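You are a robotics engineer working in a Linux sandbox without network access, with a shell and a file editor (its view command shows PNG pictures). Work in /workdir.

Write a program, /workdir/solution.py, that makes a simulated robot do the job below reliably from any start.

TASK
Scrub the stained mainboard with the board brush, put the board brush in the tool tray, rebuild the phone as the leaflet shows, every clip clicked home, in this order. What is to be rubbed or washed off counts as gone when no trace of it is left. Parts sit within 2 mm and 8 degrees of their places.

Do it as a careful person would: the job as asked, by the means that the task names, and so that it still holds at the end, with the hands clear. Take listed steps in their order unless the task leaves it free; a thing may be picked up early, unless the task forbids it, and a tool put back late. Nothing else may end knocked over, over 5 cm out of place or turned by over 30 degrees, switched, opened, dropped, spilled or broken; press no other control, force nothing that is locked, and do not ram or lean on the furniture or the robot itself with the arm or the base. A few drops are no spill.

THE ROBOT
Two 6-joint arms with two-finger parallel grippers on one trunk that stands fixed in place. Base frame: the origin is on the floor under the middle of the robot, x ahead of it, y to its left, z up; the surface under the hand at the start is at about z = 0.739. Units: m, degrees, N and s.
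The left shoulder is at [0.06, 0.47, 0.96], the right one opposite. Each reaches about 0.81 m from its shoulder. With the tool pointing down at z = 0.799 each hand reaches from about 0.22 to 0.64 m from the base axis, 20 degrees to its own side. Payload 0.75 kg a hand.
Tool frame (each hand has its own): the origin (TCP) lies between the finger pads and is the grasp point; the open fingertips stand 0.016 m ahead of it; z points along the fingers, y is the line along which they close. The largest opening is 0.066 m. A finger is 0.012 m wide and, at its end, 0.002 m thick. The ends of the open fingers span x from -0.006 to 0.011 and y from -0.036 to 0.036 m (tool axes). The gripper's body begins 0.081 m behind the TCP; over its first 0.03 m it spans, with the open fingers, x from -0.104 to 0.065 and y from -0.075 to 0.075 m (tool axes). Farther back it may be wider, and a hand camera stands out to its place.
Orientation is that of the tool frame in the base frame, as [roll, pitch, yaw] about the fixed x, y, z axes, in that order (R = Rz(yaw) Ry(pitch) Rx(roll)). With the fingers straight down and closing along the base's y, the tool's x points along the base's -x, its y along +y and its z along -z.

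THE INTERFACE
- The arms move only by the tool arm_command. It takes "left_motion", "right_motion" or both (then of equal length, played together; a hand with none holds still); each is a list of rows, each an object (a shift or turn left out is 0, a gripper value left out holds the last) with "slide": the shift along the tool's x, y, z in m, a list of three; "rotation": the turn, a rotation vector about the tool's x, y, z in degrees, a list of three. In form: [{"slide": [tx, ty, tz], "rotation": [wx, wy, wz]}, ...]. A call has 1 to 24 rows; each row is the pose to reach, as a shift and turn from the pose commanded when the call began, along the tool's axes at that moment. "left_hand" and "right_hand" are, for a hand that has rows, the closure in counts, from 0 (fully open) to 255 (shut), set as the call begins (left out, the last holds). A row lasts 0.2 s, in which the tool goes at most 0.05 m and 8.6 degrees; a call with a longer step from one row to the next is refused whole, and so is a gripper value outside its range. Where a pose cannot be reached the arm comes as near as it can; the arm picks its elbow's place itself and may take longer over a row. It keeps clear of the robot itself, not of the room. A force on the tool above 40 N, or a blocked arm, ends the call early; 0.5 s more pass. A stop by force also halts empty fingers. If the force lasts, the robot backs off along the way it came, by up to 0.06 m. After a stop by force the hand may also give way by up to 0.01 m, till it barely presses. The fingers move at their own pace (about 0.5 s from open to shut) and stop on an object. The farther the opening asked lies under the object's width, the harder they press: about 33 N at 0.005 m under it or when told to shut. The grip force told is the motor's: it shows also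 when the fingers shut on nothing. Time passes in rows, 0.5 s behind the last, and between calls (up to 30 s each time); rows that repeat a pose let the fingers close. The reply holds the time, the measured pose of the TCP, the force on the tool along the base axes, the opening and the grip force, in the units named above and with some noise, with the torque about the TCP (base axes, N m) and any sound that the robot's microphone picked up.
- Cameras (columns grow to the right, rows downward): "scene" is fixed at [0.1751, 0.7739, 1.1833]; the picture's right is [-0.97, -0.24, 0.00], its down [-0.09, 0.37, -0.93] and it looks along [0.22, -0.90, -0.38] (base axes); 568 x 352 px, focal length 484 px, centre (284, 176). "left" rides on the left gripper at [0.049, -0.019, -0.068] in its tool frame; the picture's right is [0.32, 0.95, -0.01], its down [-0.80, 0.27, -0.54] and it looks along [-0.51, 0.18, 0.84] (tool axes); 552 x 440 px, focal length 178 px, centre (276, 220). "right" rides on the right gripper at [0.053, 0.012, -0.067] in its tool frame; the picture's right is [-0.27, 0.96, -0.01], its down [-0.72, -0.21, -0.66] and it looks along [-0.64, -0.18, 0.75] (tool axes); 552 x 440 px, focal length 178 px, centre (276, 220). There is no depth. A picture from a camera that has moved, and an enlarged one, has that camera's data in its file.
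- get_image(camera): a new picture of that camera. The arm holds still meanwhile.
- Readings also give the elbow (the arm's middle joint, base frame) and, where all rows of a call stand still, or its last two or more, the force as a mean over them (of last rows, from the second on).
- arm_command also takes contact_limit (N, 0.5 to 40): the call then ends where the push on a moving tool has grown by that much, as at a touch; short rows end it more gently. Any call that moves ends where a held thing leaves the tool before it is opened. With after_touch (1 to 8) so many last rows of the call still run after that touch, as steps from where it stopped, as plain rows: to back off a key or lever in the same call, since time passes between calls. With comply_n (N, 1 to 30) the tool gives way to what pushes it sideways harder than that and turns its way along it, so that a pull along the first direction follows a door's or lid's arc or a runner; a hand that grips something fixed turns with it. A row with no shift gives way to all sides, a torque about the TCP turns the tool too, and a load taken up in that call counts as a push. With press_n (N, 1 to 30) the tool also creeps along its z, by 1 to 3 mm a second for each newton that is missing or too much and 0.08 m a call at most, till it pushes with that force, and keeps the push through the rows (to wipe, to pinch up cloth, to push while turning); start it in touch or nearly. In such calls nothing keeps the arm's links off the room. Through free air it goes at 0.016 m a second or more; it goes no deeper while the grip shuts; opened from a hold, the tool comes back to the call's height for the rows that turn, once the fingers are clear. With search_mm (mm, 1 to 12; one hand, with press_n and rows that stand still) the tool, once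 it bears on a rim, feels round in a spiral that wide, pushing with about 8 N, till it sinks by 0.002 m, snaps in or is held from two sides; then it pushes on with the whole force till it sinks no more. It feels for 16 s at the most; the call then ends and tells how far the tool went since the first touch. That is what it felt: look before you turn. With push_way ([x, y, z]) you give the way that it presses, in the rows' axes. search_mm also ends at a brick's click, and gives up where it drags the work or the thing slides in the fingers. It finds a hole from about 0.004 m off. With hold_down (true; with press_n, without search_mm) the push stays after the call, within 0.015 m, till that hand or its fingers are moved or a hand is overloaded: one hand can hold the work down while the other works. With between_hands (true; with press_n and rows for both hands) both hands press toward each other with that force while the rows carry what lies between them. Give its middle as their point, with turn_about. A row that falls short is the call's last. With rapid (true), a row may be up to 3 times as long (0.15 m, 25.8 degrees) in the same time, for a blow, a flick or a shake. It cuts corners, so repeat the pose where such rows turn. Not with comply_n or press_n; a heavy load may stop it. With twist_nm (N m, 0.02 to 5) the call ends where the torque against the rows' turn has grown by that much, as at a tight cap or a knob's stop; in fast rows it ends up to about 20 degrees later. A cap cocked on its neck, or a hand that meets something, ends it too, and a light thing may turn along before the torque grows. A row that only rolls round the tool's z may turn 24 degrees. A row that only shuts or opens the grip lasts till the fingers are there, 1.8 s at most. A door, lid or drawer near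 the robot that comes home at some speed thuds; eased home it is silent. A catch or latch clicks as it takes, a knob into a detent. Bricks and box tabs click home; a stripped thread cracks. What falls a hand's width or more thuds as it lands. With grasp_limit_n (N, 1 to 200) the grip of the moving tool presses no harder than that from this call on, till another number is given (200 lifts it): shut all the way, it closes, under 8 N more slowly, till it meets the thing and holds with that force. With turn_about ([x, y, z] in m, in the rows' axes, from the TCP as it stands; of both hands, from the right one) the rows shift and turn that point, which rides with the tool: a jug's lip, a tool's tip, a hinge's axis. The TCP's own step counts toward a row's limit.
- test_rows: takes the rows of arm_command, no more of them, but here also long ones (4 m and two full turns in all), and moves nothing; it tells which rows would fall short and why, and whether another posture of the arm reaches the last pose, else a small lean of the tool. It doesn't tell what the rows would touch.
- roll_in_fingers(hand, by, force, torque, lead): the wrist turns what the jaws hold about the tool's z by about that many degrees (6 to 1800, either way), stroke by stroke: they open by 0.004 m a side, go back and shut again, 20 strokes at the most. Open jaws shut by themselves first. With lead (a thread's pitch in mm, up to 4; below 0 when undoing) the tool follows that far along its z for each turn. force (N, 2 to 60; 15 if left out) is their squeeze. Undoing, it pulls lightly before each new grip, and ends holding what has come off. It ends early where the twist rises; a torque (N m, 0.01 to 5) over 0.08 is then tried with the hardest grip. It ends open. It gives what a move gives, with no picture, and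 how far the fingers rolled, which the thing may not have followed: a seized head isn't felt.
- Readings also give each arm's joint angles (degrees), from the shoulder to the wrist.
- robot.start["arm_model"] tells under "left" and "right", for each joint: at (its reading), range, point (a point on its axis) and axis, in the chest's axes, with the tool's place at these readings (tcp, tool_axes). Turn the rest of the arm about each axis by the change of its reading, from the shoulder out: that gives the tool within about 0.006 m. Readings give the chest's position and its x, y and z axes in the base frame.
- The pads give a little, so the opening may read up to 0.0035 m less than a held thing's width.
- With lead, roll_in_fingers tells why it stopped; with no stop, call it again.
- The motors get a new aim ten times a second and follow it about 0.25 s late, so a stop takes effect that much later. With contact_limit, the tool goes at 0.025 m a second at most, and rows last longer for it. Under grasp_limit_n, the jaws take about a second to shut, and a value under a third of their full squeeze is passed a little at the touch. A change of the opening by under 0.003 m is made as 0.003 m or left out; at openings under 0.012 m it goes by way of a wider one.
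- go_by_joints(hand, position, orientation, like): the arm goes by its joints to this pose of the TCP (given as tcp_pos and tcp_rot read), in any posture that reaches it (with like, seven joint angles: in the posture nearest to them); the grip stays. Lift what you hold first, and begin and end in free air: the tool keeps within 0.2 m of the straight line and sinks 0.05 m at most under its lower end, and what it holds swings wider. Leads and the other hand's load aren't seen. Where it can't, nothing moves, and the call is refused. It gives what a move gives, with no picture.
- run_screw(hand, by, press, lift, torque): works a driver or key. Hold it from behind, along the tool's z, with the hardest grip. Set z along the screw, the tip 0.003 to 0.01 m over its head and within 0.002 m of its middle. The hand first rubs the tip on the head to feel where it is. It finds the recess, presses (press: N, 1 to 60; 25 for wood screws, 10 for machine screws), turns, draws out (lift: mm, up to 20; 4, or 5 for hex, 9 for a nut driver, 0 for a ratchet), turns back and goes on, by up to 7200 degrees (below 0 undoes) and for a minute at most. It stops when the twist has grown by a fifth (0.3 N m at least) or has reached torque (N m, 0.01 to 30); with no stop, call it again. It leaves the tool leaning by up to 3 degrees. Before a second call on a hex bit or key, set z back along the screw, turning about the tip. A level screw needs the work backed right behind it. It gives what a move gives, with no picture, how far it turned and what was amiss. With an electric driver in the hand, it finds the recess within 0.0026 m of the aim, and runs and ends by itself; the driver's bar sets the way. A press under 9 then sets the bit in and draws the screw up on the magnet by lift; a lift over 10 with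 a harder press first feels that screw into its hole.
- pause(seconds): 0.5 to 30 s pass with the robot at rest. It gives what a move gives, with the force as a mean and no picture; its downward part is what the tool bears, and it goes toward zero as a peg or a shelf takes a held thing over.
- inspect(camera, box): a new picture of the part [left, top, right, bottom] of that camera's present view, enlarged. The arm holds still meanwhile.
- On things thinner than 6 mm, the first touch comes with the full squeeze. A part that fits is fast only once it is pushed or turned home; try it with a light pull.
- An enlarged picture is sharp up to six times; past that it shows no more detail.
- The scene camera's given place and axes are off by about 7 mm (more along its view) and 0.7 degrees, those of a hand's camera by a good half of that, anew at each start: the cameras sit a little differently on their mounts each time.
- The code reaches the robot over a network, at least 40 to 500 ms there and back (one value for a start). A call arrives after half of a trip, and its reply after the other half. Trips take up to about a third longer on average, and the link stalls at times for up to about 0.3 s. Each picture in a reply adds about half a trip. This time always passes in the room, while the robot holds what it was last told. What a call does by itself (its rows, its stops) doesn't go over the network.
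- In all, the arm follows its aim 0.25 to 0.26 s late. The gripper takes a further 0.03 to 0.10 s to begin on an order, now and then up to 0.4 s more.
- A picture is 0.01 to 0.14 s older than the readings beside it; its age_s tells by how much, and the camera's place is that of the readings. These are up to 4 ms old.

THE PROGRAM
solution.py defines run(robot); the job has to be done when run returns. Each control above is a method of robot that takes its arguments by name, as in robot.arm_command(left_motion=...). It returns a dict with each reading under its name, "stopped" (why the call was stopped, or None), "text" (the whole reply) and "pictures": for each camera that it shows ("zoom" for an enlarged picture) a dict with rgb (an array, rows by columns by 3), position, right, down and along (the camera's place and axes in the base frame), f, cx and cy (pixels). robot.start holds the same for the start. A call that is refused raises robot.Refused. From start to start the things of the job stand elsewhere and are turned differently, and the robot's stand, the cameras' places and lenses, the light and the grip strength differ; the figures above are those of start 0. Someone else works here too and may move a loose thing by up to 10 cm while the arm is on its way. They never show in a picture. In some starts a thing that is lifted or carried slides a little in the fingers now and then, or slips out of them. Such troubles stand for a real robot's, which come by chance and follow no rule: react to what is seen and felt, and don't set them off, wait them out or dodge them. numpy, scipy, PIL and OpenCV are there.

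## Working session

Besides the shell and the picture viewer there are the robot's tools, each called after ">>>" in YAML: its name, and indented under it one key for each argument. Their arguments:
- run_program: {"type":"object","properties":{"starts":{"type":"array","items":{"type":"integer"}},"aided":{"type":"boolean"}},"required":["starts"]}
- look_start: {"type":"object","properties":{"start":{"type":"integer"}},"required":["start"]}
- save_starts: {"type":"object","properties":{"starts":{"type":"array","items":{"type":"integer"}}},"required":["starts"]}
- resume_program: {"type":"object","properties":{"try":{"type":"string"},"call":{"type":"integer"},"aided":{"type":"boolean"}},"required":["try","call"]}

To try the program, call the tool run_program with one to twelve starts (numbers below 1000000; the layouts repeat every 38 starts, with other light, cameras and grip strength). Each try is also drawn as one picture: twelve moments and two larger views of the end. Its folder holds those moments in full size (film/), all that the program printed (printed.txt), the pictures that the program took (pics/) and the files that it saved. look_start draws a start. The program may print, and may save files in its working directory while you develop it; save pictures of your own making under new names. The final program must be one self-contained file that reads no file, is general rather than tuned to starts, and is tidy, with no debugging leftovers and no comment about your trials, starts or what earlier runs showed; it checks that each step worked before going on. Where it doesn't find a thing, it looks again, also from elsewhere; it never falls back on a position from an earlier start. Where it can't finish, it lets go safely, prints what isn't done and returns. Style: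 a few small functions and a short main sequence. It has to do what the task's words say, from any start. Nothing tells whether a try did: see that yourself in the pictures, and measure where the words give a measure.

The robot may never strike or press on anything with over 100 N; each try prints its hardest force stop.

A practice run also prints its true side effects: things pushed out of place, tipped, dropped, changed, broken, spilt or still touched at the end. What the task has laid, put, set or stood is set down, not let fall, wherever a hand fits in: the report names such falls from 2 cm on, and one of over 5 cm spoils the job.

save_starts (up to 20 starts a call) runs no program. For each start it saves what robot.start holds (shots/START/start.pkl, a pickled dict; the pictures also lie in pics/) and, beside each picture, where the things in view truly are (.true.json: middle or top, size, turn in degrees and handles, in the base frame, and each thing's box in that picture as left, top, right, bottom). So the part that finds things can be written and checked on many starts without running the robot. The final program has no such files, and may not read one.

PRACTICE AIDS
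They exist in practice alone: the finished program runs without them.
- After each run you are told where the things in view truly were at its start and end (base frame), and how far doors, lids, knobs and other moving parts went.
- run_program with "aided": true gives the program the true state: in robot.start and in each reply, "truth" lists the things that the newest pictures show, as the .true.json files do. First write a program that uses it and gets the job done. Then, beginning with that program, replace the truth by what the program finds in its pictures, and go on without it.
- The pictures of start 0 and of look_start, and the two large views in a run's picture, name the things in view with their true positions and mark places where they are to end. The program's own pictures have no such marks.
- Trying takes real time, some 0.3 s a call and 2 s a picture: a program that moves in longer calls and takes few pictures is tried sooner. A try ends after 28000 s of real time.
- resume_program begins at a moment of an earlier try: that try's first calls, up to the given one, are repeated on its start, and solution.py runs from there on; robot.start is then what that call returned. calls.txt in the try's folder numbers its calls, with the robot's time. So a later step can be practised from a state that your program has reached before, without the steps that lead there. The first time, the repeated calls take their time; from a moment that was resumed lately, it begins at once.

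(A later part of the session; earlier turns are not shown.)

View /workdir/v/a.png

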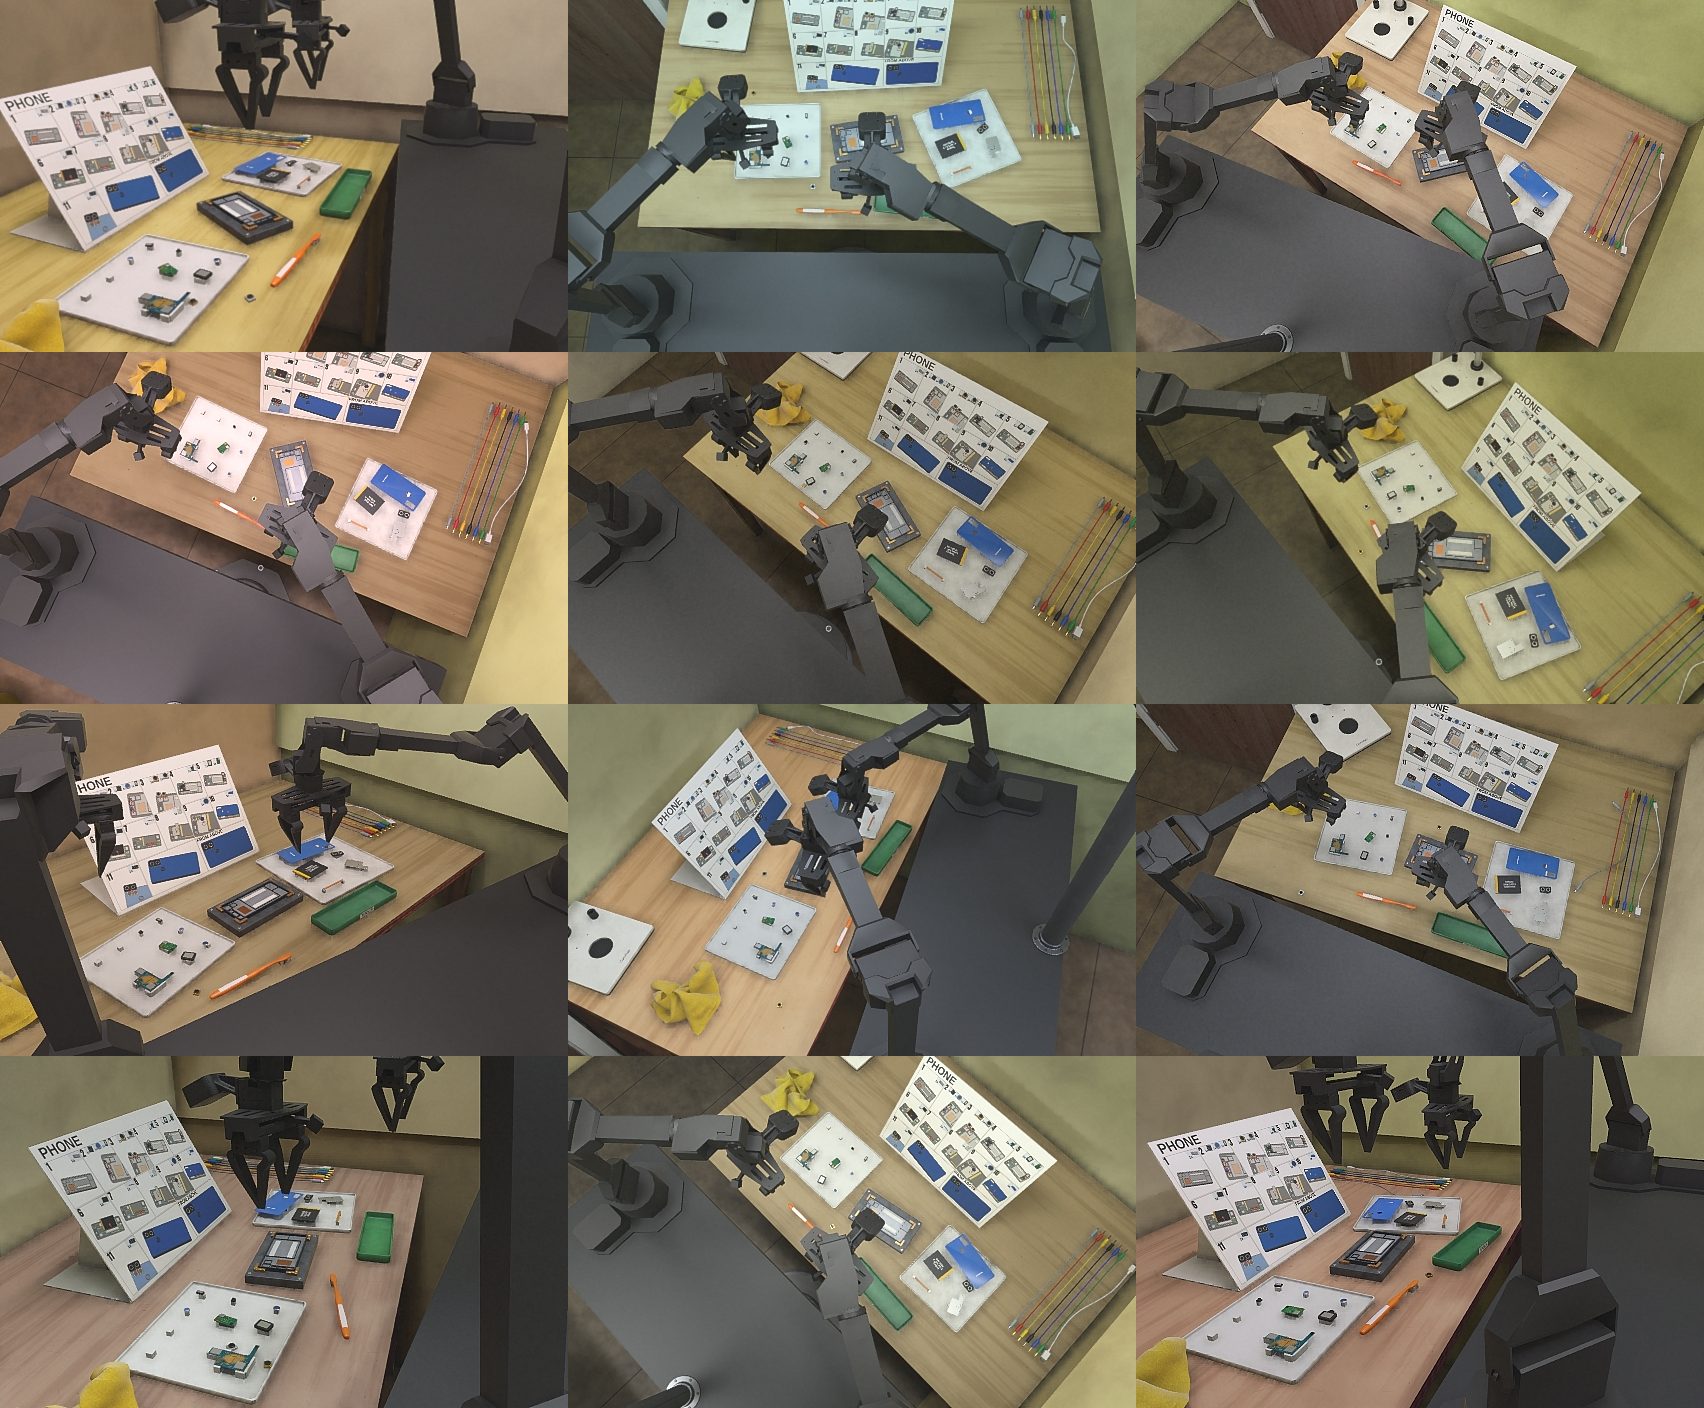

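```bash
cd /workdir; cat > truth.py <<'E'
import json,collections,numpy as np
def things(s):
    th={}
    for c in ['scene','left','right']:
        for t in json.load(open(f'shots/{s}/pics/000_{c}.true.json'))['things']:
            th[t['name']]=t
    return th
E
python3 -c "
from truth import *
T=collections.defaultdict(list)
for s in range(38):
    for n,t in things(s).items(): T[n].append((s,t))
for n in ['main camera','wide camera','selfie camera','coin motor','earpiece','small parts tray','screen cloth']:
    l=T[n]
    print('==',n,len(l))
    for s,t in l[:30 if 'camera' in n else 8]:
        print('  ',s,t.get('centre',t.get('top')),t.get('size'),t.get('yaw'),t.get('tilt'),t.get('foot_top_z'),{k:v for k,v in t.items() if k not in ('name','centre','top','size','yaw','tilt','foot_top_z','box')} or '')
"
```

```text
== main camera 29
   0 [0.381, 0.182, 0.742] [0.013, 0.013, 0.007] 140.0 0 [0.739, 0.746] 
   1 [0.36, 0.1, 0.741] [0.013, 0.013, 0.007] -173.0 0 [0.737, 0.744] 
   2 [0.514, 0.232, 0.743] [0.013, 0.013, 0.007] 80.0 0 [0.74, 0.747] 
   3 [0.464, 0.39, 0.753] [0.013, 0.013, 0.007] 154.0 0 [0.75, 0.756] 
   4 [0.574, 0.364, 0.744] [0.013, 0.013, 0.007] -22.0 0 [0.74, 0.747] 
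   5 [0.437, 0.212, 0.752] [0.013, 0.013, 0.007] 96.0 0 [0.749, 0.755] 
   6 [0.252, 0.15, 0.742] [0.013, 0.013, 0.007] -59.0 0 [0.739, 0.745] 
   7 [0.602, -0.024, 0.75] [0.013, 0.013, 0.007] 107.0 0 [0.747, 0.753] 
   9 [0.432, 0.227, 0.755] [0.013, 0.013, 0.007] -116.0 0 [0.752, 0.759] 
   10 [0.427, 0.386, 0.742] [0.013, 0.013, 0.007] -87.0 0 [0.739, 0.745] 
   11 [0.452, 0.207, 0.741] [0.013, 0.013, 0.007] 69.0 0 [0.738, 0.744] 
   12 [0.439, 0.21, 0.744] [0.013, 0.013, 0.007] -66.0 0 [0.741, 0.747] 
   13 [0.34, 0.279, 0.746] [0.013, 0.013, 0.007] 35.0 0 [0.742, 0.749] 
   14 [0.326, 0.208, 0.743] [0.013, 0.013, 0.007] -146.0 0 [0.74, 0.746] 
   15 [0.487, 0.244, 0.754] [0.013, 0.013, 0.007] 155.0 0 [0.75, 0.757] 
   17 [0.475, 0.169, 0.751] [0.013, 0.013, 0.007] -174.0 0 [0.748, 0.754] 
   20 [0.49, 0.15, 0.738] [0.013, 0.013, 0.007] 139.0 0 [0.735, 0.742] 
   21 [0.378, 0.29, 0.74] [0.013, 0.013, 0.007] 111.0 0 [0.737, 0.743] 
   23 [0.352, 0.224, 0.757] [0.013, 0.013, 0.007] 169.0 0 [0.754, 0.76] 
   24 [0.453, 0.344, 0.739] [0.013, 0.013, 0.007] 76.0 0 [0.735, 0.742] 
   25 [0.399, 0.106, 0.747] [0.013, 0.013, 0.007] -153.0 0 [0.743, 0.75] 
   26 [0.524, 0.133, 0.746] [0.013, 0.013, 0.007] 154.0 47 [0.739, 0.753] 
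   27 [0.407, 0.097, 0.741] [0.013, 0.013, 0.007] 28.0 0 [0.737, 0.744] 
   28 [0.599, 0.113, 0.753] [0.013, 0.013, 0.007] 26.0 28 [0.746, 0.76] 
   29 [0.49, 0.129, 0.741] [0.013, 0.013, 0.007] -15.0 0 [0.738, 0.744] 
   30 [0.475, 0.421, 0.75] [0.013, 0.013, 0.007] -64.0 0 [0.746, 0.753] 
   31 [0.369, 0.051, 0.743] [0.013, 0.013, 0.007] 152.0 0 [0.739, 0.746] 
   32 [0.355, 0.411, 0.74] [0.013, 0.013, 0.007] -151.0 0 [0.737, 0.743] 
   33 [0.409, 0.305, 0.741] [0.013, 0.013, 0.007] 92.0 0 [0.738, 0.745] 
== wide camera 27
   0 [0.459, 0.216, 0.746] [0.011, 0.011, 0.006] -111.0 0 [0.743, 0.749] 
   3 [0.411, 0.045, 0.753] [0.011, 0.011, 0.006] 168.0 0 [0.75, 0.756] 
   4 [0.46, 0.262, 0.744] [0.011, 0.011, 0.006] 0.0 180 [0.74, 0.747] 
   5 [0.335, 0.108, 0.752] [0.011, 0.011, 0.006] -87.0 0 [0.749, 0.755] 
   6 [0.318, 0.267, 0.742] [0.011, 0.011, 0.006] -46.0 0 [0.739, 0.745] 
   7 [0.391, 0.341, 0.75] [0.011, 0.011, 0.006] 104.0 0 [0.747, 0.753] 
   9 [0.365, 0.236, 0.755] [0.011, 0.011, 0.006] 28.0 0 [0.752, 0.758] 
   10 [0.374, 0.054, 0.742] [0.011, 0.011, 0.006] -19.0 0 [0.739, 0.745] 
   11 [0.362, 0.01, 0.737] [0.011, 0.011, 0.006] -41.0 0 [0.734, 0.74] 
   12 [0.516, 0.3, 0.748] [0.011, 0.011, 0.006] 92.0 180 [0.745, 0.751] 
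   14 [0.419, -0.006, 0.743] [0.011, 0.011, 0.006] -115.0 0 [0.74, 0.746] 
   15 [0.569, 0.381, 0.749] [0.011, 0.011, 0.006] -163.0 0 [0.746, 0.753] 
   16 [0.437, 0.062, 0.745] [0.011, 0.011, 0.006] 53.0 0 [0.742, 0.748] 
   17 [0.241, 0.35, 0.747] [0.011, 0.011, 0.006] -62.0 0 [0.744, 0.75] 
   18 [0.327, 0.102, 0.743] [0.011, 0.011, 0.006] 174.0 0 [0.74, 0.747] 
   19 [0.519, 0.149, 0.742] [0.011, 0.011, 0.006] 179.0 180 [0.739, 0.745] 
   20 [0.342, 0.203, 0.741] [0.011, 0.011, 0.006] 93.0 44 [0.735, 0.747] 
   21 [0.33, 0.099, 0.745] [0.011, 0.011, 0.006] -65.0 6 [0.741, 0.749] 
   24 [0.34, 0.018, 0.739] [0.011, 0.011, 0.006] -164.0 0 [0.735, 0.742] 
   27 [0.372, -0.078, 0.736] [0.011, 0.011, 0.006] -103.0 0 [0.733, 0.74] 
   28 [0.346, 0.244, 0.746] [0.011, 0.011, 0.006] 122.0 0 [0.743, 0.749] 
   29 [0.508, 0.076, 0.743] [0.011, 0.011, 0.006] 14.0 123 [0.737, 0.749] 
   30 [0.433, -0.022, 0.746] [0.011, 0.011, 0.006] -77.0 0 [0.742, 0.749] 
   33 [0.487, 0.334, 0.745] [0.011, 0.011, 0.006] -34.0 0 [0.742, 0.749] 
   35 [0.465, 0.001, 0.739] [0.011, 0.011, 0.006] 36.0 0 [0.736, 0.742] 
   36 [0.373, 0.448, 0.757] [0.011, 0.011, 0.006] 52.0 0 [0.754, 0.761] 
   37 [0.515, 0.247, 0.753] [0.011, 0.011, 0.006] 176.0 0 [0.75, 0.756] 
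== selfie camera 7
   8 [0.503, 0.181, 0.762] [0.008, 0.008, 0.005] -72.0 0 [0.76, 0.765] 
   17 [0.492, 0.202, 0.759] [0.008, 0.008, 0.005] 109.0 0 [0.757, 0.761] 
   20 [0.512, 0.228, 0.746] [0.008, 0.008, 0.005] -80.0 0 [0.744, 0.749] 
   23 [0.487, 0.315, 0.765] [0.008, 0.008, 0.005] 106.0 0 [0.763, 0.767] 
   24 [0.512, 0.168, 0.751] [0.008, 0.008, 0.005] 79.0 0 [0.748, 0.753] 
   25 [0.547, 0.263, 0.759] [0.008, 0.008, 0.005] -83.0 0 [0.756, 0.761] 
   30 [0.538, 0.302, 0.758] [0.008, 0.008, 0.005] -74.0 0 [0.755, 0.76] 
== coin motor 8
   8 [0.552, 0.244, 0.762] [0.01, 0.01, 0.004] -66.0 0 [0.76, 0.764] 
   13 [0.509, 0.08, 0.757] [0.01, 0.01, 0.004] 87.0 0 [0.755, 0.759] 
   15 [0.477, 0.158, 0.761] [0.01, 0.01, 0.004] 94.0 0 [0.759, 0.763] 
   20 [0.462, 0.165, 0.746] [0.01, 0.01, 0.004] -80.0 0 [0.744, 0.748] 
   23 [0.446, 0.245, 0.765] [0.01, 0.01, 0.004] 95.0 0 [0.763, 0.766] 
   24 [0.462, 0.105, 0.75] [0.01, 0.01, 0.004] 106.0 0 [0.748, 0.752] 
   25 [0.497, 0.201, 0.758] [0.01, 0.01, 0.004] 88.0 0 [0.756, 0.76] 
   30 [0.495, 0.234, 0.757] [0.01, 0.01, 0.004] 106.0 0 [0.755, 0.759] 
== earpiece 8
   0 [0.599, 0.087, 0.754] [0.008, 0.014, 0.004] 102.0 0 [0.752, 0.756] 
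   9 [0.555, 0.137, 0.763] [0.008, 0.014, 0.004] 94.0 0 [0.761, 0.765] 
   11 [0.587, 0.178, 0.749] [0.008, 0.014, 0.004] 111.0 0 [0.747, 0.75] 
   13 [0.57, 0.075, 0.757] [0.008, 0.014, 0.004] -100.0 0 [0.755, 0.759] 
   20 [0.521, 0.176, 0.746] [0.008, 0.014, 0.004] 101.0 0 [0.744, 0.748] 
   23 [0.502, 0.266, 0.765] [0.008, 0.014, 0.004] -57.0 0 [0.763, 0.766] 
   30 [0.553, 0.251, 0.757] [0.008, 0.014, 0.004] -74.0 0 [0.755, 0.759] 
   35 [0.561, -0.005, 0.747] [0.008, 0.014, 0.004] -100.0 0 [0.745, 0.748] 
== small parts tray 22
   1 [0.494, 0.202, 0.745] [0.24, 0.22, 0.015] -88.0 0 [0.737, 0.752] 
   2 [0.486, 0.049, 0.748] [0.24, 0.22, 0.015] -101.0 0 [0.74, 0.755] 
   3 [0.52, 0.215, 0.757] [0.24, 0.22, 0.015] -94.0 0 [0.75, 0.765] 
   4 [0.551, 0.279, 0.744] [0.24, 0.22, 0.015] -89.0 0 [0.736, 0.751] 
   9 [0.47, 0.206, 0.756] [0.24, 0.22, 0.015] -81.0 0 [0.748, 0.763] 
   10 [0.524, 0.208, 0.746] [0.24, 0.22, 0.015] -89.0 0 [0.739, 0.754] 
   12 [0.608, 0.22, 0.748] [0.24, 0.22, 0.015] -90.0 0 [0.741, 0.756] 
   13 [0.507, 0.163, 0.75] [0.24, 0.22, 0.015] -95.0 0 [0.742, 0.757] 
== screen cloth 2
   15 [0.467, 0.484, 0.768] None None None None {'corners': [[0.391, 0.443, 0.755], [0.507, 0.387, 0.753], [0.565, 0.517, 0.753], [0.368, 0.528, 0.747]], 'top_z': 0.813, 'own_corners': [[0.565, 0.517, 0.753], [0.523, 0.526, 0.748], [0.368, 0.528, 0.747], [0.507, 0.387, 0.753]], 'lies_open': 0.24}
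   18 [0.334, 0.405, 0.758] None None None None {'corners': [[0.274, 0.343, 0.745], [0.401, 0.324, 0.743], [0.418, 0.465, 0.743], [0.226, 0.418, 0.737]], 'top_z': 0.803, 'own_corners': [[0.418, 0.465, 0.743], [0.375, 0.462, 0.738], [0.226, 0.418, 0.737], [0.401, 0.324, 0.743]], 'lies_open': 0.24}
```

>>> look_start:
  start: 1

```text
time_s: 0.0
left_tcp_pos: [0.3682, 0.198, 1.0281]
left_tcp_rot: [179.1, -1.0, 179.8]
left_contact_force: [0.0, 0.0, 0.7]
left_moment: [0.02, 0.01, -0.02]
left_opening: 0.066
left_finger_force: 0.0
left_joint angles: [41.4, 11.1, 0.0, 81.7, 0.0, 88.6, 41.2]
left_elbow: [0.147, 0.3931, 1.243]
right_tcp_pos: [0.2834, -0.0506, 1.0542]
right_tcp_rot: [-178.8, -0.6, -179.6]
right_contact_force: [0.6, -0.1, 0.6]
right_moment: [0.02, -0.01, -0.05]
right_opening: 0.066
right_finger_force: 0.1
right_joint angles: [61.9, 25.7, 0.0, 54.8, 0.0, 100.9, 61.5]
right_elbow: [0.1471, -0.3081, 1.2038]
chest position: [0.0, -0.0, 0.96]
chest axes: [[1.0, 0.0001, 0.0], [-0.0001, 1.0, 0.0], [0.0, 0.0, 1.0]]
pictures: runs/003_start1/pics/000_scene.png, runs/003_start1/pics/000_right.png, runs/003_start1/pics/000_left.png
```

View /workdir/runs/003_start1/pics/000_scene.png

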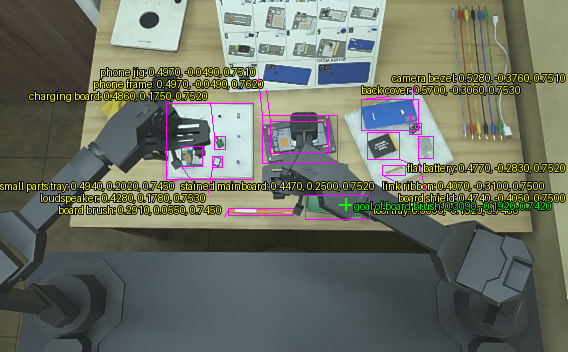

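```bash
cd /workdir; cat > solution.py <<'E'
import numpy as np, time
def run(robot):
    print([m for m in dir(robot) if not m.startswith('_')])
    for t in robot.start.get('truth',[]): print(t)
    for box in ([270,0,430,130],[275,0,355,60],[345,10,425,75],[270,45,350,105],[330,60,410,130],[170,90,270,170],[340,130,440,230],[180,120,220,160]):
        t=time.time()
        r=robot.inspect(camera='scene',box=box)
        p=r['pictures']['zoom']
        print(p['rgb'].shape,{k:v for k,v in p.items() if k!='rgb'},time.time()-t)
    print(r['text'])
    for t in r.get('truth',[]): print(t)
E
```

```text
(no output)
```

>>> run_program:
  starts: [8]
  aided: true

```text
start 8: the program ran to its end; ended at 1 s after 8 calls; force stops 0; side effects: none; picture: runs/004_start8/film.png
truly, at the start (base frame, m): board brush middle [0.315, 0.104, 0.755], turned -83.0 degrees; stained mainboard middle [0.425, 0.298, 0.762], turned -79.0 degrees; tool tray top [0.315, -0.17, 0.751], turned -87.0 degrees; coin motor middle [0.552, 0.244, 0.762], turned -66.0 degrees; charging board middle [0.479, 0.228, 0.762], turned -106.0 degrees; flat battery middle [0.494, -0.207, 0.763], turned -68.0 degrees; selfie camera middle [0.503, 0.181, 0.762], turned -72.0 degrees; loudspeaker middle [0.418, 0.219, 0.762], turned 94.0 degrees; link ribbon middle [0.414, -0.214, 0.761], turned 96.0 degrees; board shield middle [0.453, -0.321, 0.761], turned -80.0 degrees; fingerprint sensor middle [0.426, 0.166, 0.761], turned -79.0 degrees; back cover middle [0.584, -0.254, 0.764], turned 98.0 degrees; camera bezel middle [0.521, -0.314, 0.761], turned -69.0 degrees; tool tray middle [0.315, -0.17, 0.757], turned -87.0 degrees; phone frame middle [0.489, 0.001, 0.772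], turned -89.0 degrees; phone jig middle [0.489, 0.001, 0.76], turned -89.0 degrees
truly, at the end (base frame, m): board brush middle [0.315, 0.104, 0.755], turned -83.0 degrees; stained mainboard middle [0.425, 0.298, 0.762], turned -79.0 degrees; tool tray top [0.315, -0.17, 0.751], turned -87.0 degrees; coin motor middle [0.552, 0.244, 0.762], turned -66.0 degrees; charging board middle [0.479, 0.228, 0.762], turned -106.0 degrees; flat battery middle [0.494, -0.207, 0.763], turned -68.0 degrees; selfie camera middle [0.503, 0.181, 0.762], turned -72.0 degrees; loudspeaker middle [0.418, 0.219, 0.762], turned 94.0 degrees; link ribbon middle [0.414, -0.214, 0.761], turned 96.0 degrees; board shield middle [0.453, -0.321, 0.761], turned -80.0 degrees; fingerprint sensor middle [0.426, 0.166, 0.761], turned -79.0 degrees; back cover middle [0.584, -0.254, 0.764], turned 98.0 degrees; camera bezel middle [0.521, -0.314, 0.761], turned -69.0 degrees; tool tray middle [0.315, -0.17, 0.757], turned -87.0 degrees; phone frame middle [0.489, 0.001, 0.772], turned -89.0 degrees; phone jig middle [0.489, 0.001, 0.76], turned -89.0 degrees
  2.1096]), 'right': array([ 0.3796, -0.9251,  0.    ]), 'down': array([-0.8741, -0.3587, -0.3275]), 'along': array([ 0.303 ,  0.1243, -0.9449]), 'f': 4255.3, 'cx': 1023.2, 'cy': 492.8, 'age_s': 0.123} 0.3002138137817383
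8.80 times; it has an f, cx and cy of its own
{'name': 'board brush', 'centre': [0.315, 0.104, 0.755], 'size': [0.179, 0.015, 0.016], 'yaw': -83.0, 'tilt': 0, 'foot_top_z': [0.747, 0.763]}
{'name': 'stained mainboard', 'centre': [0.425, 0.298, 0.762], 'size': [0.059, 0.064, 0.003], 'yaw': -79.0, 'tilt': 0, 'foot_top_z': [0.76, 0.764]}
{'name': 'tool tray', 'top': [0.315, -0.17, 0.751], 'size': [0.238, 0.058], 'yaw': -87.0}
{'name': 'coin motor', 'centre': [0.552, 0.244, 0.762], 'size': [0.01, 0.01, 0.004], 'yaw': -66.0, 'tilt': 0, 'foot_top_z': [0.76, 0.764]}
{'name': 'charging board', 'centre': [0.479, 0.228, 0.762], 'size': [0.02, 0.035, 0.004], 'yaw': -106.0, 'tilt': 0, 'foot_top_z': [0.76, 0.764]}
{'name': 'flat battery', 'centre': [0.494, -0.207, 0.763], 'size': [0.074, 0.055, 0.005], 'yaw': -68.0, 'tilt': 0, 'foot_top_z': [0.76, 0.765]}
{'name': 'selfie camera', 'centre': [0.503, 0.181, 0.762], 'size': [0.008, 0.008, 0.005], 'yaw': -72.0, 'tilt': 0, 'foot_top_z': [0.76, 0.765]}
{'name': 'loudspeaker', 'centre': [0.418, 0.219, 0.762], 'size': [0.02, 0.027, 0.005], 'yaw': 94.0, 'tilt': 0, 'foot_top_z': [0.76, 0.765]}
{'name': 'link ribbon', 'centre': [0.414, -0.214, 0.761], 'size': [0.066, 0.006, 0.002], 'yaw': 96.0, 'tilt': 0, 'foot_top_z': [0.76, 0.762]}
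{'name': 'board shield', 'centre': [0.453, -0.321, 0.761], 'size': [0.032, 0.06, 0.001], 'yaw': -80.0, 'tilt': 0, 'foot_top_z': [0.76, 0.762]}
{'name': 'fingerprint sensor', 'centre': [0.426, 0.166, 0.761], 'size': [0.012, 0.012, 0.002], 'yaw': -79.0, 'tilt': 0, 'foot_top_z': [0.76, 0.762]}
{'name': 'back cover', 'centre': [0.584, -0.254, 0.764], 'size': [0.15, 0.068, 0.002], 'yaw': 98.0, 'tilt': 0, 'foot_top_z': [0.763, 0.765]}
{'name': 'camera bezel', 'centre': [0.521, -0.314, 0.761], 'size': [0.034, 0.019, 0.002], 'yaw': -69.0, 'tilt': 0, 'foot_top_z': [0.76, 0.762]}
{'name': 'tool tray', 'centre': [0.315, -0.17, 0.757], 'size': [0.244, 0.064, 0.02], 'yaw': -87.0, 'tilt': 0, 'foot_top_z': [0.747, 0.767]}
{'name': 'phone frame', 'centre': [0.489, 0.001, 0.772], 'size': [0.152, 0.07, 0.009], 'yaw': -89.0, 'tilt': 0, 'foot_top_z': [0.767, 0.776]}
{'name': 'phone jig', 'centre': [0.489, 0.001, 0.76], 'size': [0.194, 0.11, 0.026], 'yaw': -89.0, 'tilt': 0, 'foot_top_z': [0.747, 0.774]}
```

```bash
cd /workdir; ls -R runs/004_start8 | head -60; head -c 1500 runs/004_start8/printed.txt; grep -a "^(" runs/004_start8/printed.txt; cat runs/004_start8/calls.txt
```

```text
runs/004_start8:
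calls.txt
film
film.png
pics
printed.txt
solution.py

runs/004_start8/film:
00_0s.png
01_0s.png
02_0s.png
03_0s.png
04_0s.png
05_0s.png
06_1s.png
07_1s.png
08_1s.png
09_1s.png
10_1s.png
11_1s.png

runs/004_start8/pics:
000_left.json
000_left.png
000_right.json
000_right.png
000_scene.json
000_scene.png
001_zoom.json
001_zoom.png
002_zoom.json
002_zoom.png
003_zoom.json
003_zoom.png
004_zoom.json
004_zoom.png
005_zoom.json
005_zoom.png
006_zoom.json
006_zoom.png
007_zoom.json
007_zoom.png
008_zoom.json
008_zoom.png
['Refused', 'start']
{'name': 'board brush', 'centre': [0.315, 0.104, 0.755], 'size': [0.179, 0.015, 0.016], 'yaw': -83.0, 'tilt': 0, 'foot_top_z': [0.747, 0.763]}
{'name': 'stained mainboard', 'centre': [0.425, 0.298, 0.762], 'size': [0.059, 0.064, 0.003], 'yaw': -79.0, 'tilt': 0, 'foot_top_z': [0.76, 0.764]}
{'name': 'tool tray', 'top': [0.315, -0.17, 0.751], 'size': [0.238, 0.058], 'yaw': -87.0}
{'name': 'coin motor', 'centre': [0.552, 0.244, 0.762], 'size': [0.01, 0.01, 0.004], 'yaw': -66.0, 'tilt': 0, 'foot_top_z': [0.76, 0.764]}
{'name': 'charging board', 'centre': [0.479, 0.228, 0.762], 'size': [0.02, 0.035, 0.004], 'yaw': -106.0, 'tilt': 0, 'foot_top_z': [0.76, 0.764]}
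{'name': 'flat battery', 'centre': [0.494, -0.207, 0.763], 'size': [0.074, 0.055, 0.005], 'yaw': -68.0, 'tilt': 0, 'foot_top_z': [0.76, 0.765]}
{'name': 'selfie camera', 'centre': [0.503, 0.181, 0.762], 'size': [0.008, 0.008, 0.005], 'yaw': -72.0, 'tilt': 0, 'foot_top_z': [0.76, 0.765]}
{'name': 'loudspeaker', 'centre': [0.418, 0.219, 0.762], 'size': [0.02, 0.027, 0.005], 'yaw': 94.0, 'tilt': 0, 'foot_top_z': [0.76, 0.765]}
{'name': 'link ribbon', 'centre': [0.414, -0.214, 0.761], 'size': [0.066, 0.006, 0.002], 'yaw': 96.0, 'tilt': 0, 'foot_top_z': [0.76, 0.762]}
{'name': 'board shield', 'centre': [0.453, -0.321, 0.761], 'size': [0.032, 0.06, 0.001], 'yaw': -80.0, 'tilt': 0, 'foot_top_z': [0.76, 0.762]}
{'name': 'fingerprint sensor', 'centre': [0.426, 0.166, 0.761], 'size': [0.012, 0.012, 0.002], 'yaw':(352, 568, 3) {'position': array([-0.0345, -0.1284,  2.1096]), 'right': array([ 0.3796, -0.9251,  0.    ]), 'down': array([-0.8741, -0.3587, -0.3275]), 'along': array([ 0.303 ,  0.1243, -0.9449]), 'f': 1309.3, 'cx': 105.3, 'cy': 476.6, 'age_s': 0.13} 0.40575504302978516
(352, 568, 3) {'position': array([-0.0345, -0.1284,  2.1096]), 'right': array([ 0.3796, -0.9251,  0.    ]), 'down': array([-0.8741, -0.3587, -0.3275]), 'along': array([ 0.303 ,  0.1243, -0.9449]), 'f': 2836.9, 'cx': 102.1, 'cy': 1032.5, 'age_s': 0.11} 0.3292715549468994
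(352, 568, 3) {'position': array([-0.0345, -0.1284,  2.1096]), 'right': array([ 0.3796, -0.9251,  0.    ]), 'down': array([-0.8741, -0.3587, -0.3275]), 'along': array([ 0.303 ,  0.1243, -0.9449]), 'f': 2618.6, 'cx': -263.0, 'cy': 899.0, 'age_s': 0.133} 0.29209160804748535
(352, 568, 3) {'position': array([-0.0345, -0.1284,  2.1096]), 'right': array([ 0.3796, -0.9251,  0.    ]), 'down': array([-0.8741, -0.3587, -0.3275]), 'along': array([ 0.303 ,  0.1243, -0.9449]), 'f': 2836.9, 'cx': 131.5, 'cy': 768.5, 'age_s': 0.127} 0.26863956451416016
(352, 568, 3) {'position': array([-0.0345, -0.1284,  2.1096]), 'right': array([ 0.3796, -0.9251,  0.    ]), 'down': array([-0.8741, -0.3587, -0.3275]), 'along': array([ 0.303 ,  0.1243, -0.9449]), 'f': 2431.6, 'cx': -148.5, 'cy': 583.3, 'age_s': 0.117} 0.2641429901123047
(352, 568, 3) {'position': array([-0.0345, -0.1284,  2.1096]), 'right': array([ 0.3796, -0.9251,  0.    ]), 'down': array([-0.8741, -0.3587, -0.3275]), 'along': array([ 0.303 ,  0.1243, -0.9449]), 'f': 2127.6, 'cx': 565.6, 'cy': 378.4, 'age_s': 0.13} 0.28938865661621094
(352, 568, 3) {'position': array([-0.0345, -0.1284,  2.1096]), 'right': array([ 0.3796, -0.9251,  0.    ]), 'down': array([-0.8741, -0.3587, -0.3275]), 'along': array([ 0.303 ,  0.1243, -0.9449]), 'f': 1702.1, 'cx': -89.1, 'cy': 161.9, 'age_s': 0.11} 0.28937697410583496
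(352, 568, 3) {'position': array([-0.0345, -0.1284,  2.1096]), 'right': array([ 0.3796, -0.9251,  0.    ]), 'down': array([-0.8741, -0.3587, -0.3275]), 'along': array([ 0.303 ,  0.1243, -0.9449]), 'f': 4255.3, 'cx': 1023.2, 'cy': 492.8, 'age_s': 0.123} 0.3002138137817383
1 0.1 s inspect
2 0.1 s inspect
3 0.2 s inspect
4 0.3 s inspect
5 0.4 s inspect
6 0.5 s inspect
7 0.5 s inspect
8 0.6 s inspect
```

View /workdir/runs/004_start8/film.png

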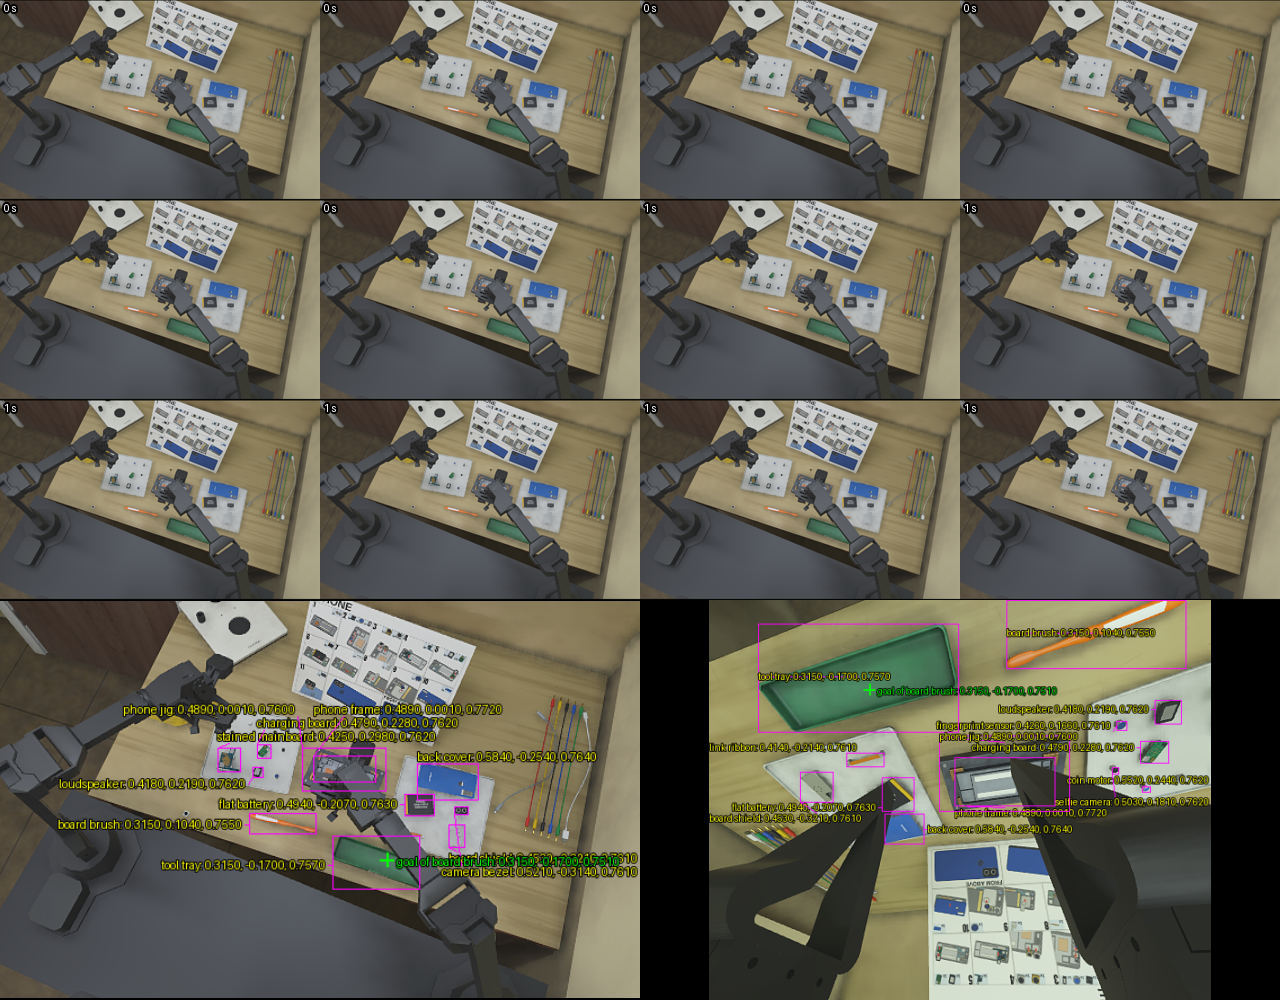

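```bash
cd /workdir; cat > lib0.py <<'E'
import numpy as np, time, pickle
from scipy.spatial.transform import Rotation as Rot
np.set_printoptions(precision=4,suppress=True,linewidth=150)
def Rm(rpy): return Rot.from_euler('xyz',rpy,degrees=True).as_matrix()
def rpy(R): return Rot.from_matrix(R).as_euler('xyz',degrees=True)
def proj(p,X):
    d=np.asarray(X)-p['position']
    z=d@p['along']
    return np.stack([p['cx']+p['f']*(d@p['right'])/z,p['cy']+p['f']*(d@p['down'])/z],-1)
def zoom(robot,cam,pic,X,k=6):
    h,w=pic['rgb'].shape[:2]
    u,v=proj(pic,X)
    a,b=w/k/2,h/k/2
    u=np.clip(u,a,w-a);v=np.clip(v,b,h-b)
    return robot.inspect(camera=cam,box=[float(u-a),float(v-b),float(u+a),float(v+b)])
E
cat lib0.py > solution.py; cat >> solution.py <<'E'
def run(robot):
    T={t['name']:t for t in robot.start['truth']}
    sc=robot.start['pictures']['scene']
    for box in ([0,60,110,130],[80,55,190,125],[20,110,130,180],[100,100,210,170],[50,160,160,230],[120,140,230,210],[60,190,170,260]):
        robot.inspect(camera='scene',box=box)
    r=robot.go_by_joints(hand='right',position=[0.50,-0.12,0.98],orientation=[180,0,180])
    print(r['text'])
    r=robot.get_image(camera='right')
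    print(r['text'],r.keys())
    for y in (220,290,366):
      for x in range(180,440,85):
        robot.inspect(camera='right',box=[x,y,x+92,y+73])
E
```

```text
(no output)
```

>>> run_program:
  starts: [0]
  aided: true

```text
start 0: the program ran to its end; ended at 4 s after 21 calls; force stops 0; side effects: none; picture: runs/005_start0/film.png
truly, at the start (base frame, m): board brush middle [0.334, 0.058, 0.747], turned -104.0 degrees; stained mainboard middle [0.502, 0.229, 0.754], turned -98.0 degrees; tool tray top [0.283, -0.249, 0.743], turned -96.0 degrees; earpiece middle [0.599, 0.087, 0.754], turned 102.0 degrees; charging board middle [0.53, 0.153, 0.754], turned -121.0 degrees; flat battery middle [0.47, -0.299, 0.754], turned 73.0 degrees; main camera middle [0.381, 0.182, 0.742], turned 140.0 degrees; wide camera middle [0.459, 0.216, 0.746], turned -111.0 degrees; loudspeaker middle [0.468, 0.155, 0.754], turned 76.0 degrees; link ribbon middle [0.391, -0.28, 0.753], turned -104.0 degrees; board shield middle [0.387, -0.385, 0.753], turned 49.0 degrees; fingerprint sensor middle [0.463, 0.106, 0.753], turned 73.0 degrees; back cover middle [0.525, -0.374, 0.756], turned 71.0 degrees; camera bezel middle [0.451, -0.403, 0.753], turned -118.0 degrees; phone frame middle [0.477, -0.075, 0.764], turned -39.0 degrees; phone jig middle [0.477, -0.075, 0.752], turned -39.0 degrees
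truly, at the end (base frame, m): board brush middle [0.334, 0.058, 0.747], turned -104.0 degrees; stained mainboard middle [0.502, 0.229, 0.754], turned -98.0 degrees; tool tray top [0.283, -0.249, 0.743], turned -96.0 degrees; earpiece middle [0.599, 0.087, 0.754], turned 102.0 degrees; coin motor middle [0.607, 0.138, 0.754], turned -77.0 degrees; charging board middle [0.53, 0.153, 0.754], turned -121.0 degrees; flat battery middle [0.47, -0.299, 0.754], turned 73.0 degrees; main camera middle [0.381, 0.182, 0.742], turned 140.0 degrees; wide camera middle [0.459, 0.216, 0.746], turned -111.0 degrees; selfie camera middle [0.539, 0.094, 0.754], turned 64.0 degrees; loudspeaker middle [0.468, 0.155, 0.754], turned 76.0 degrees; link ribbon middle [0.391, -0.28, 0.753], turned -104.0 degrees; board shield middle [0.387, -0.385, 0.753], turned 49.0 degrees; fingerprint sensor middle [0.463, 0.106, 0.753], turned 73.0 degrees; back cover middle [0.525, -0.374, 0.756], turned 71.0 degrees; camera bezel middle [0.451, -0.403, 0.753], turned -118.0 degrees
time_s: 2.4
left_tcp_pos: [0.3487, 0.2309, 1.0482]
left_tcp_rot: [179.2, -1.0, 179.9]
left_contact_force: [-3.2, 2.2, -2.0]
left_moment: [-0.04, -0.14, 0.09]
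left_opening: 0.066
left_finger_force: 0.1
left_joint angles: [39.6, 3.8, 0.0, 87.6, 0.1, 89.9, 39.5]
left_elbow: [0.121, 0.419, 1.2551]
right_tcp_pos: [0.4978, -0.1205, 0.9694]
right_tcp_rot: [-179.2, -1.3, 179.9]
right_contact_force: [-15.4, -11.1, -3.1]
right_moment: [0.09, -0.01, -0.09]
right_opening: 0.066
right_finger_force: 0.0
right_joint angles: [38.5, 52.8, 0.0, 22.7, 0.2, 106.0, 38.6]
right_elbow: [0.2751, -0.2992, 1.094]
chest position: [-0.0001, 0.0001, 0.9602]
chest axes: [[1.0, 0.0, 0.0], [0.0, 1.0, 0.0], [0.0, 0.0, 1.0]]
taken dict_keys(['stopped', 'text', 'taken', 'truth', 'pictures'])
```

```bash
cd /workdir; cat > mont.py <<'E'
import sys,cv2,numpy as np
def mont(ims,cols,scale=1.0,labels=None):
    h=max(i.shape[0] for i in ims);w=max(i.shape[1] for i in ims)
    rows=(len(ims)+cols-1)//cols
    out=np.zeros((rows*h,cols*w,3),np.uint8)
    for k,i in enumerate(ims):
        if i.ndim==2: i=cv2.cvtColor(i,cv2.COLOR_GRAY2BGR)
        out[k//cols*h:k//cols*h+i.shape[0],k%cols*w:k%cols*w+i.shape[1]]=i
    if scale!=1: out=cv2.resize(out,None,fx=scale,fy=scale,interpolation=cv2.INTER_AREA if scale<1 else cv2.INTER_CUBIC)
    if labels:
        for k,l in enumerate(labels):
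            o=(int(k%cols*w*scale)+2,int(k//cols*h*scale)+12)
            cv2.putText(out,str(l),o,0,0.42,(0,0,0),3);cv2.putText(out,str(l),o,0,0.42,(0,255,255),1)
    return out
if __name__=='__main__':
    cols=int(sys.argv[1]);sc=float(sys.argv[2]);fs=sys.argv[3:]
    cv2.imwrite('/workdir/v/a.png',mont([cv2.imread(f) for f in fs],cols,sc,[f.split('/')[-1][:-4] for f in fs]))
E
ls runs/005_start0/pics/*.png | wc -l;  python3 mont.py 2 1.3 runs/005_start0/pics/00[1-7]_zoom.png runs/005_start0/pics/00[89]_right.png
```

```text
23
```

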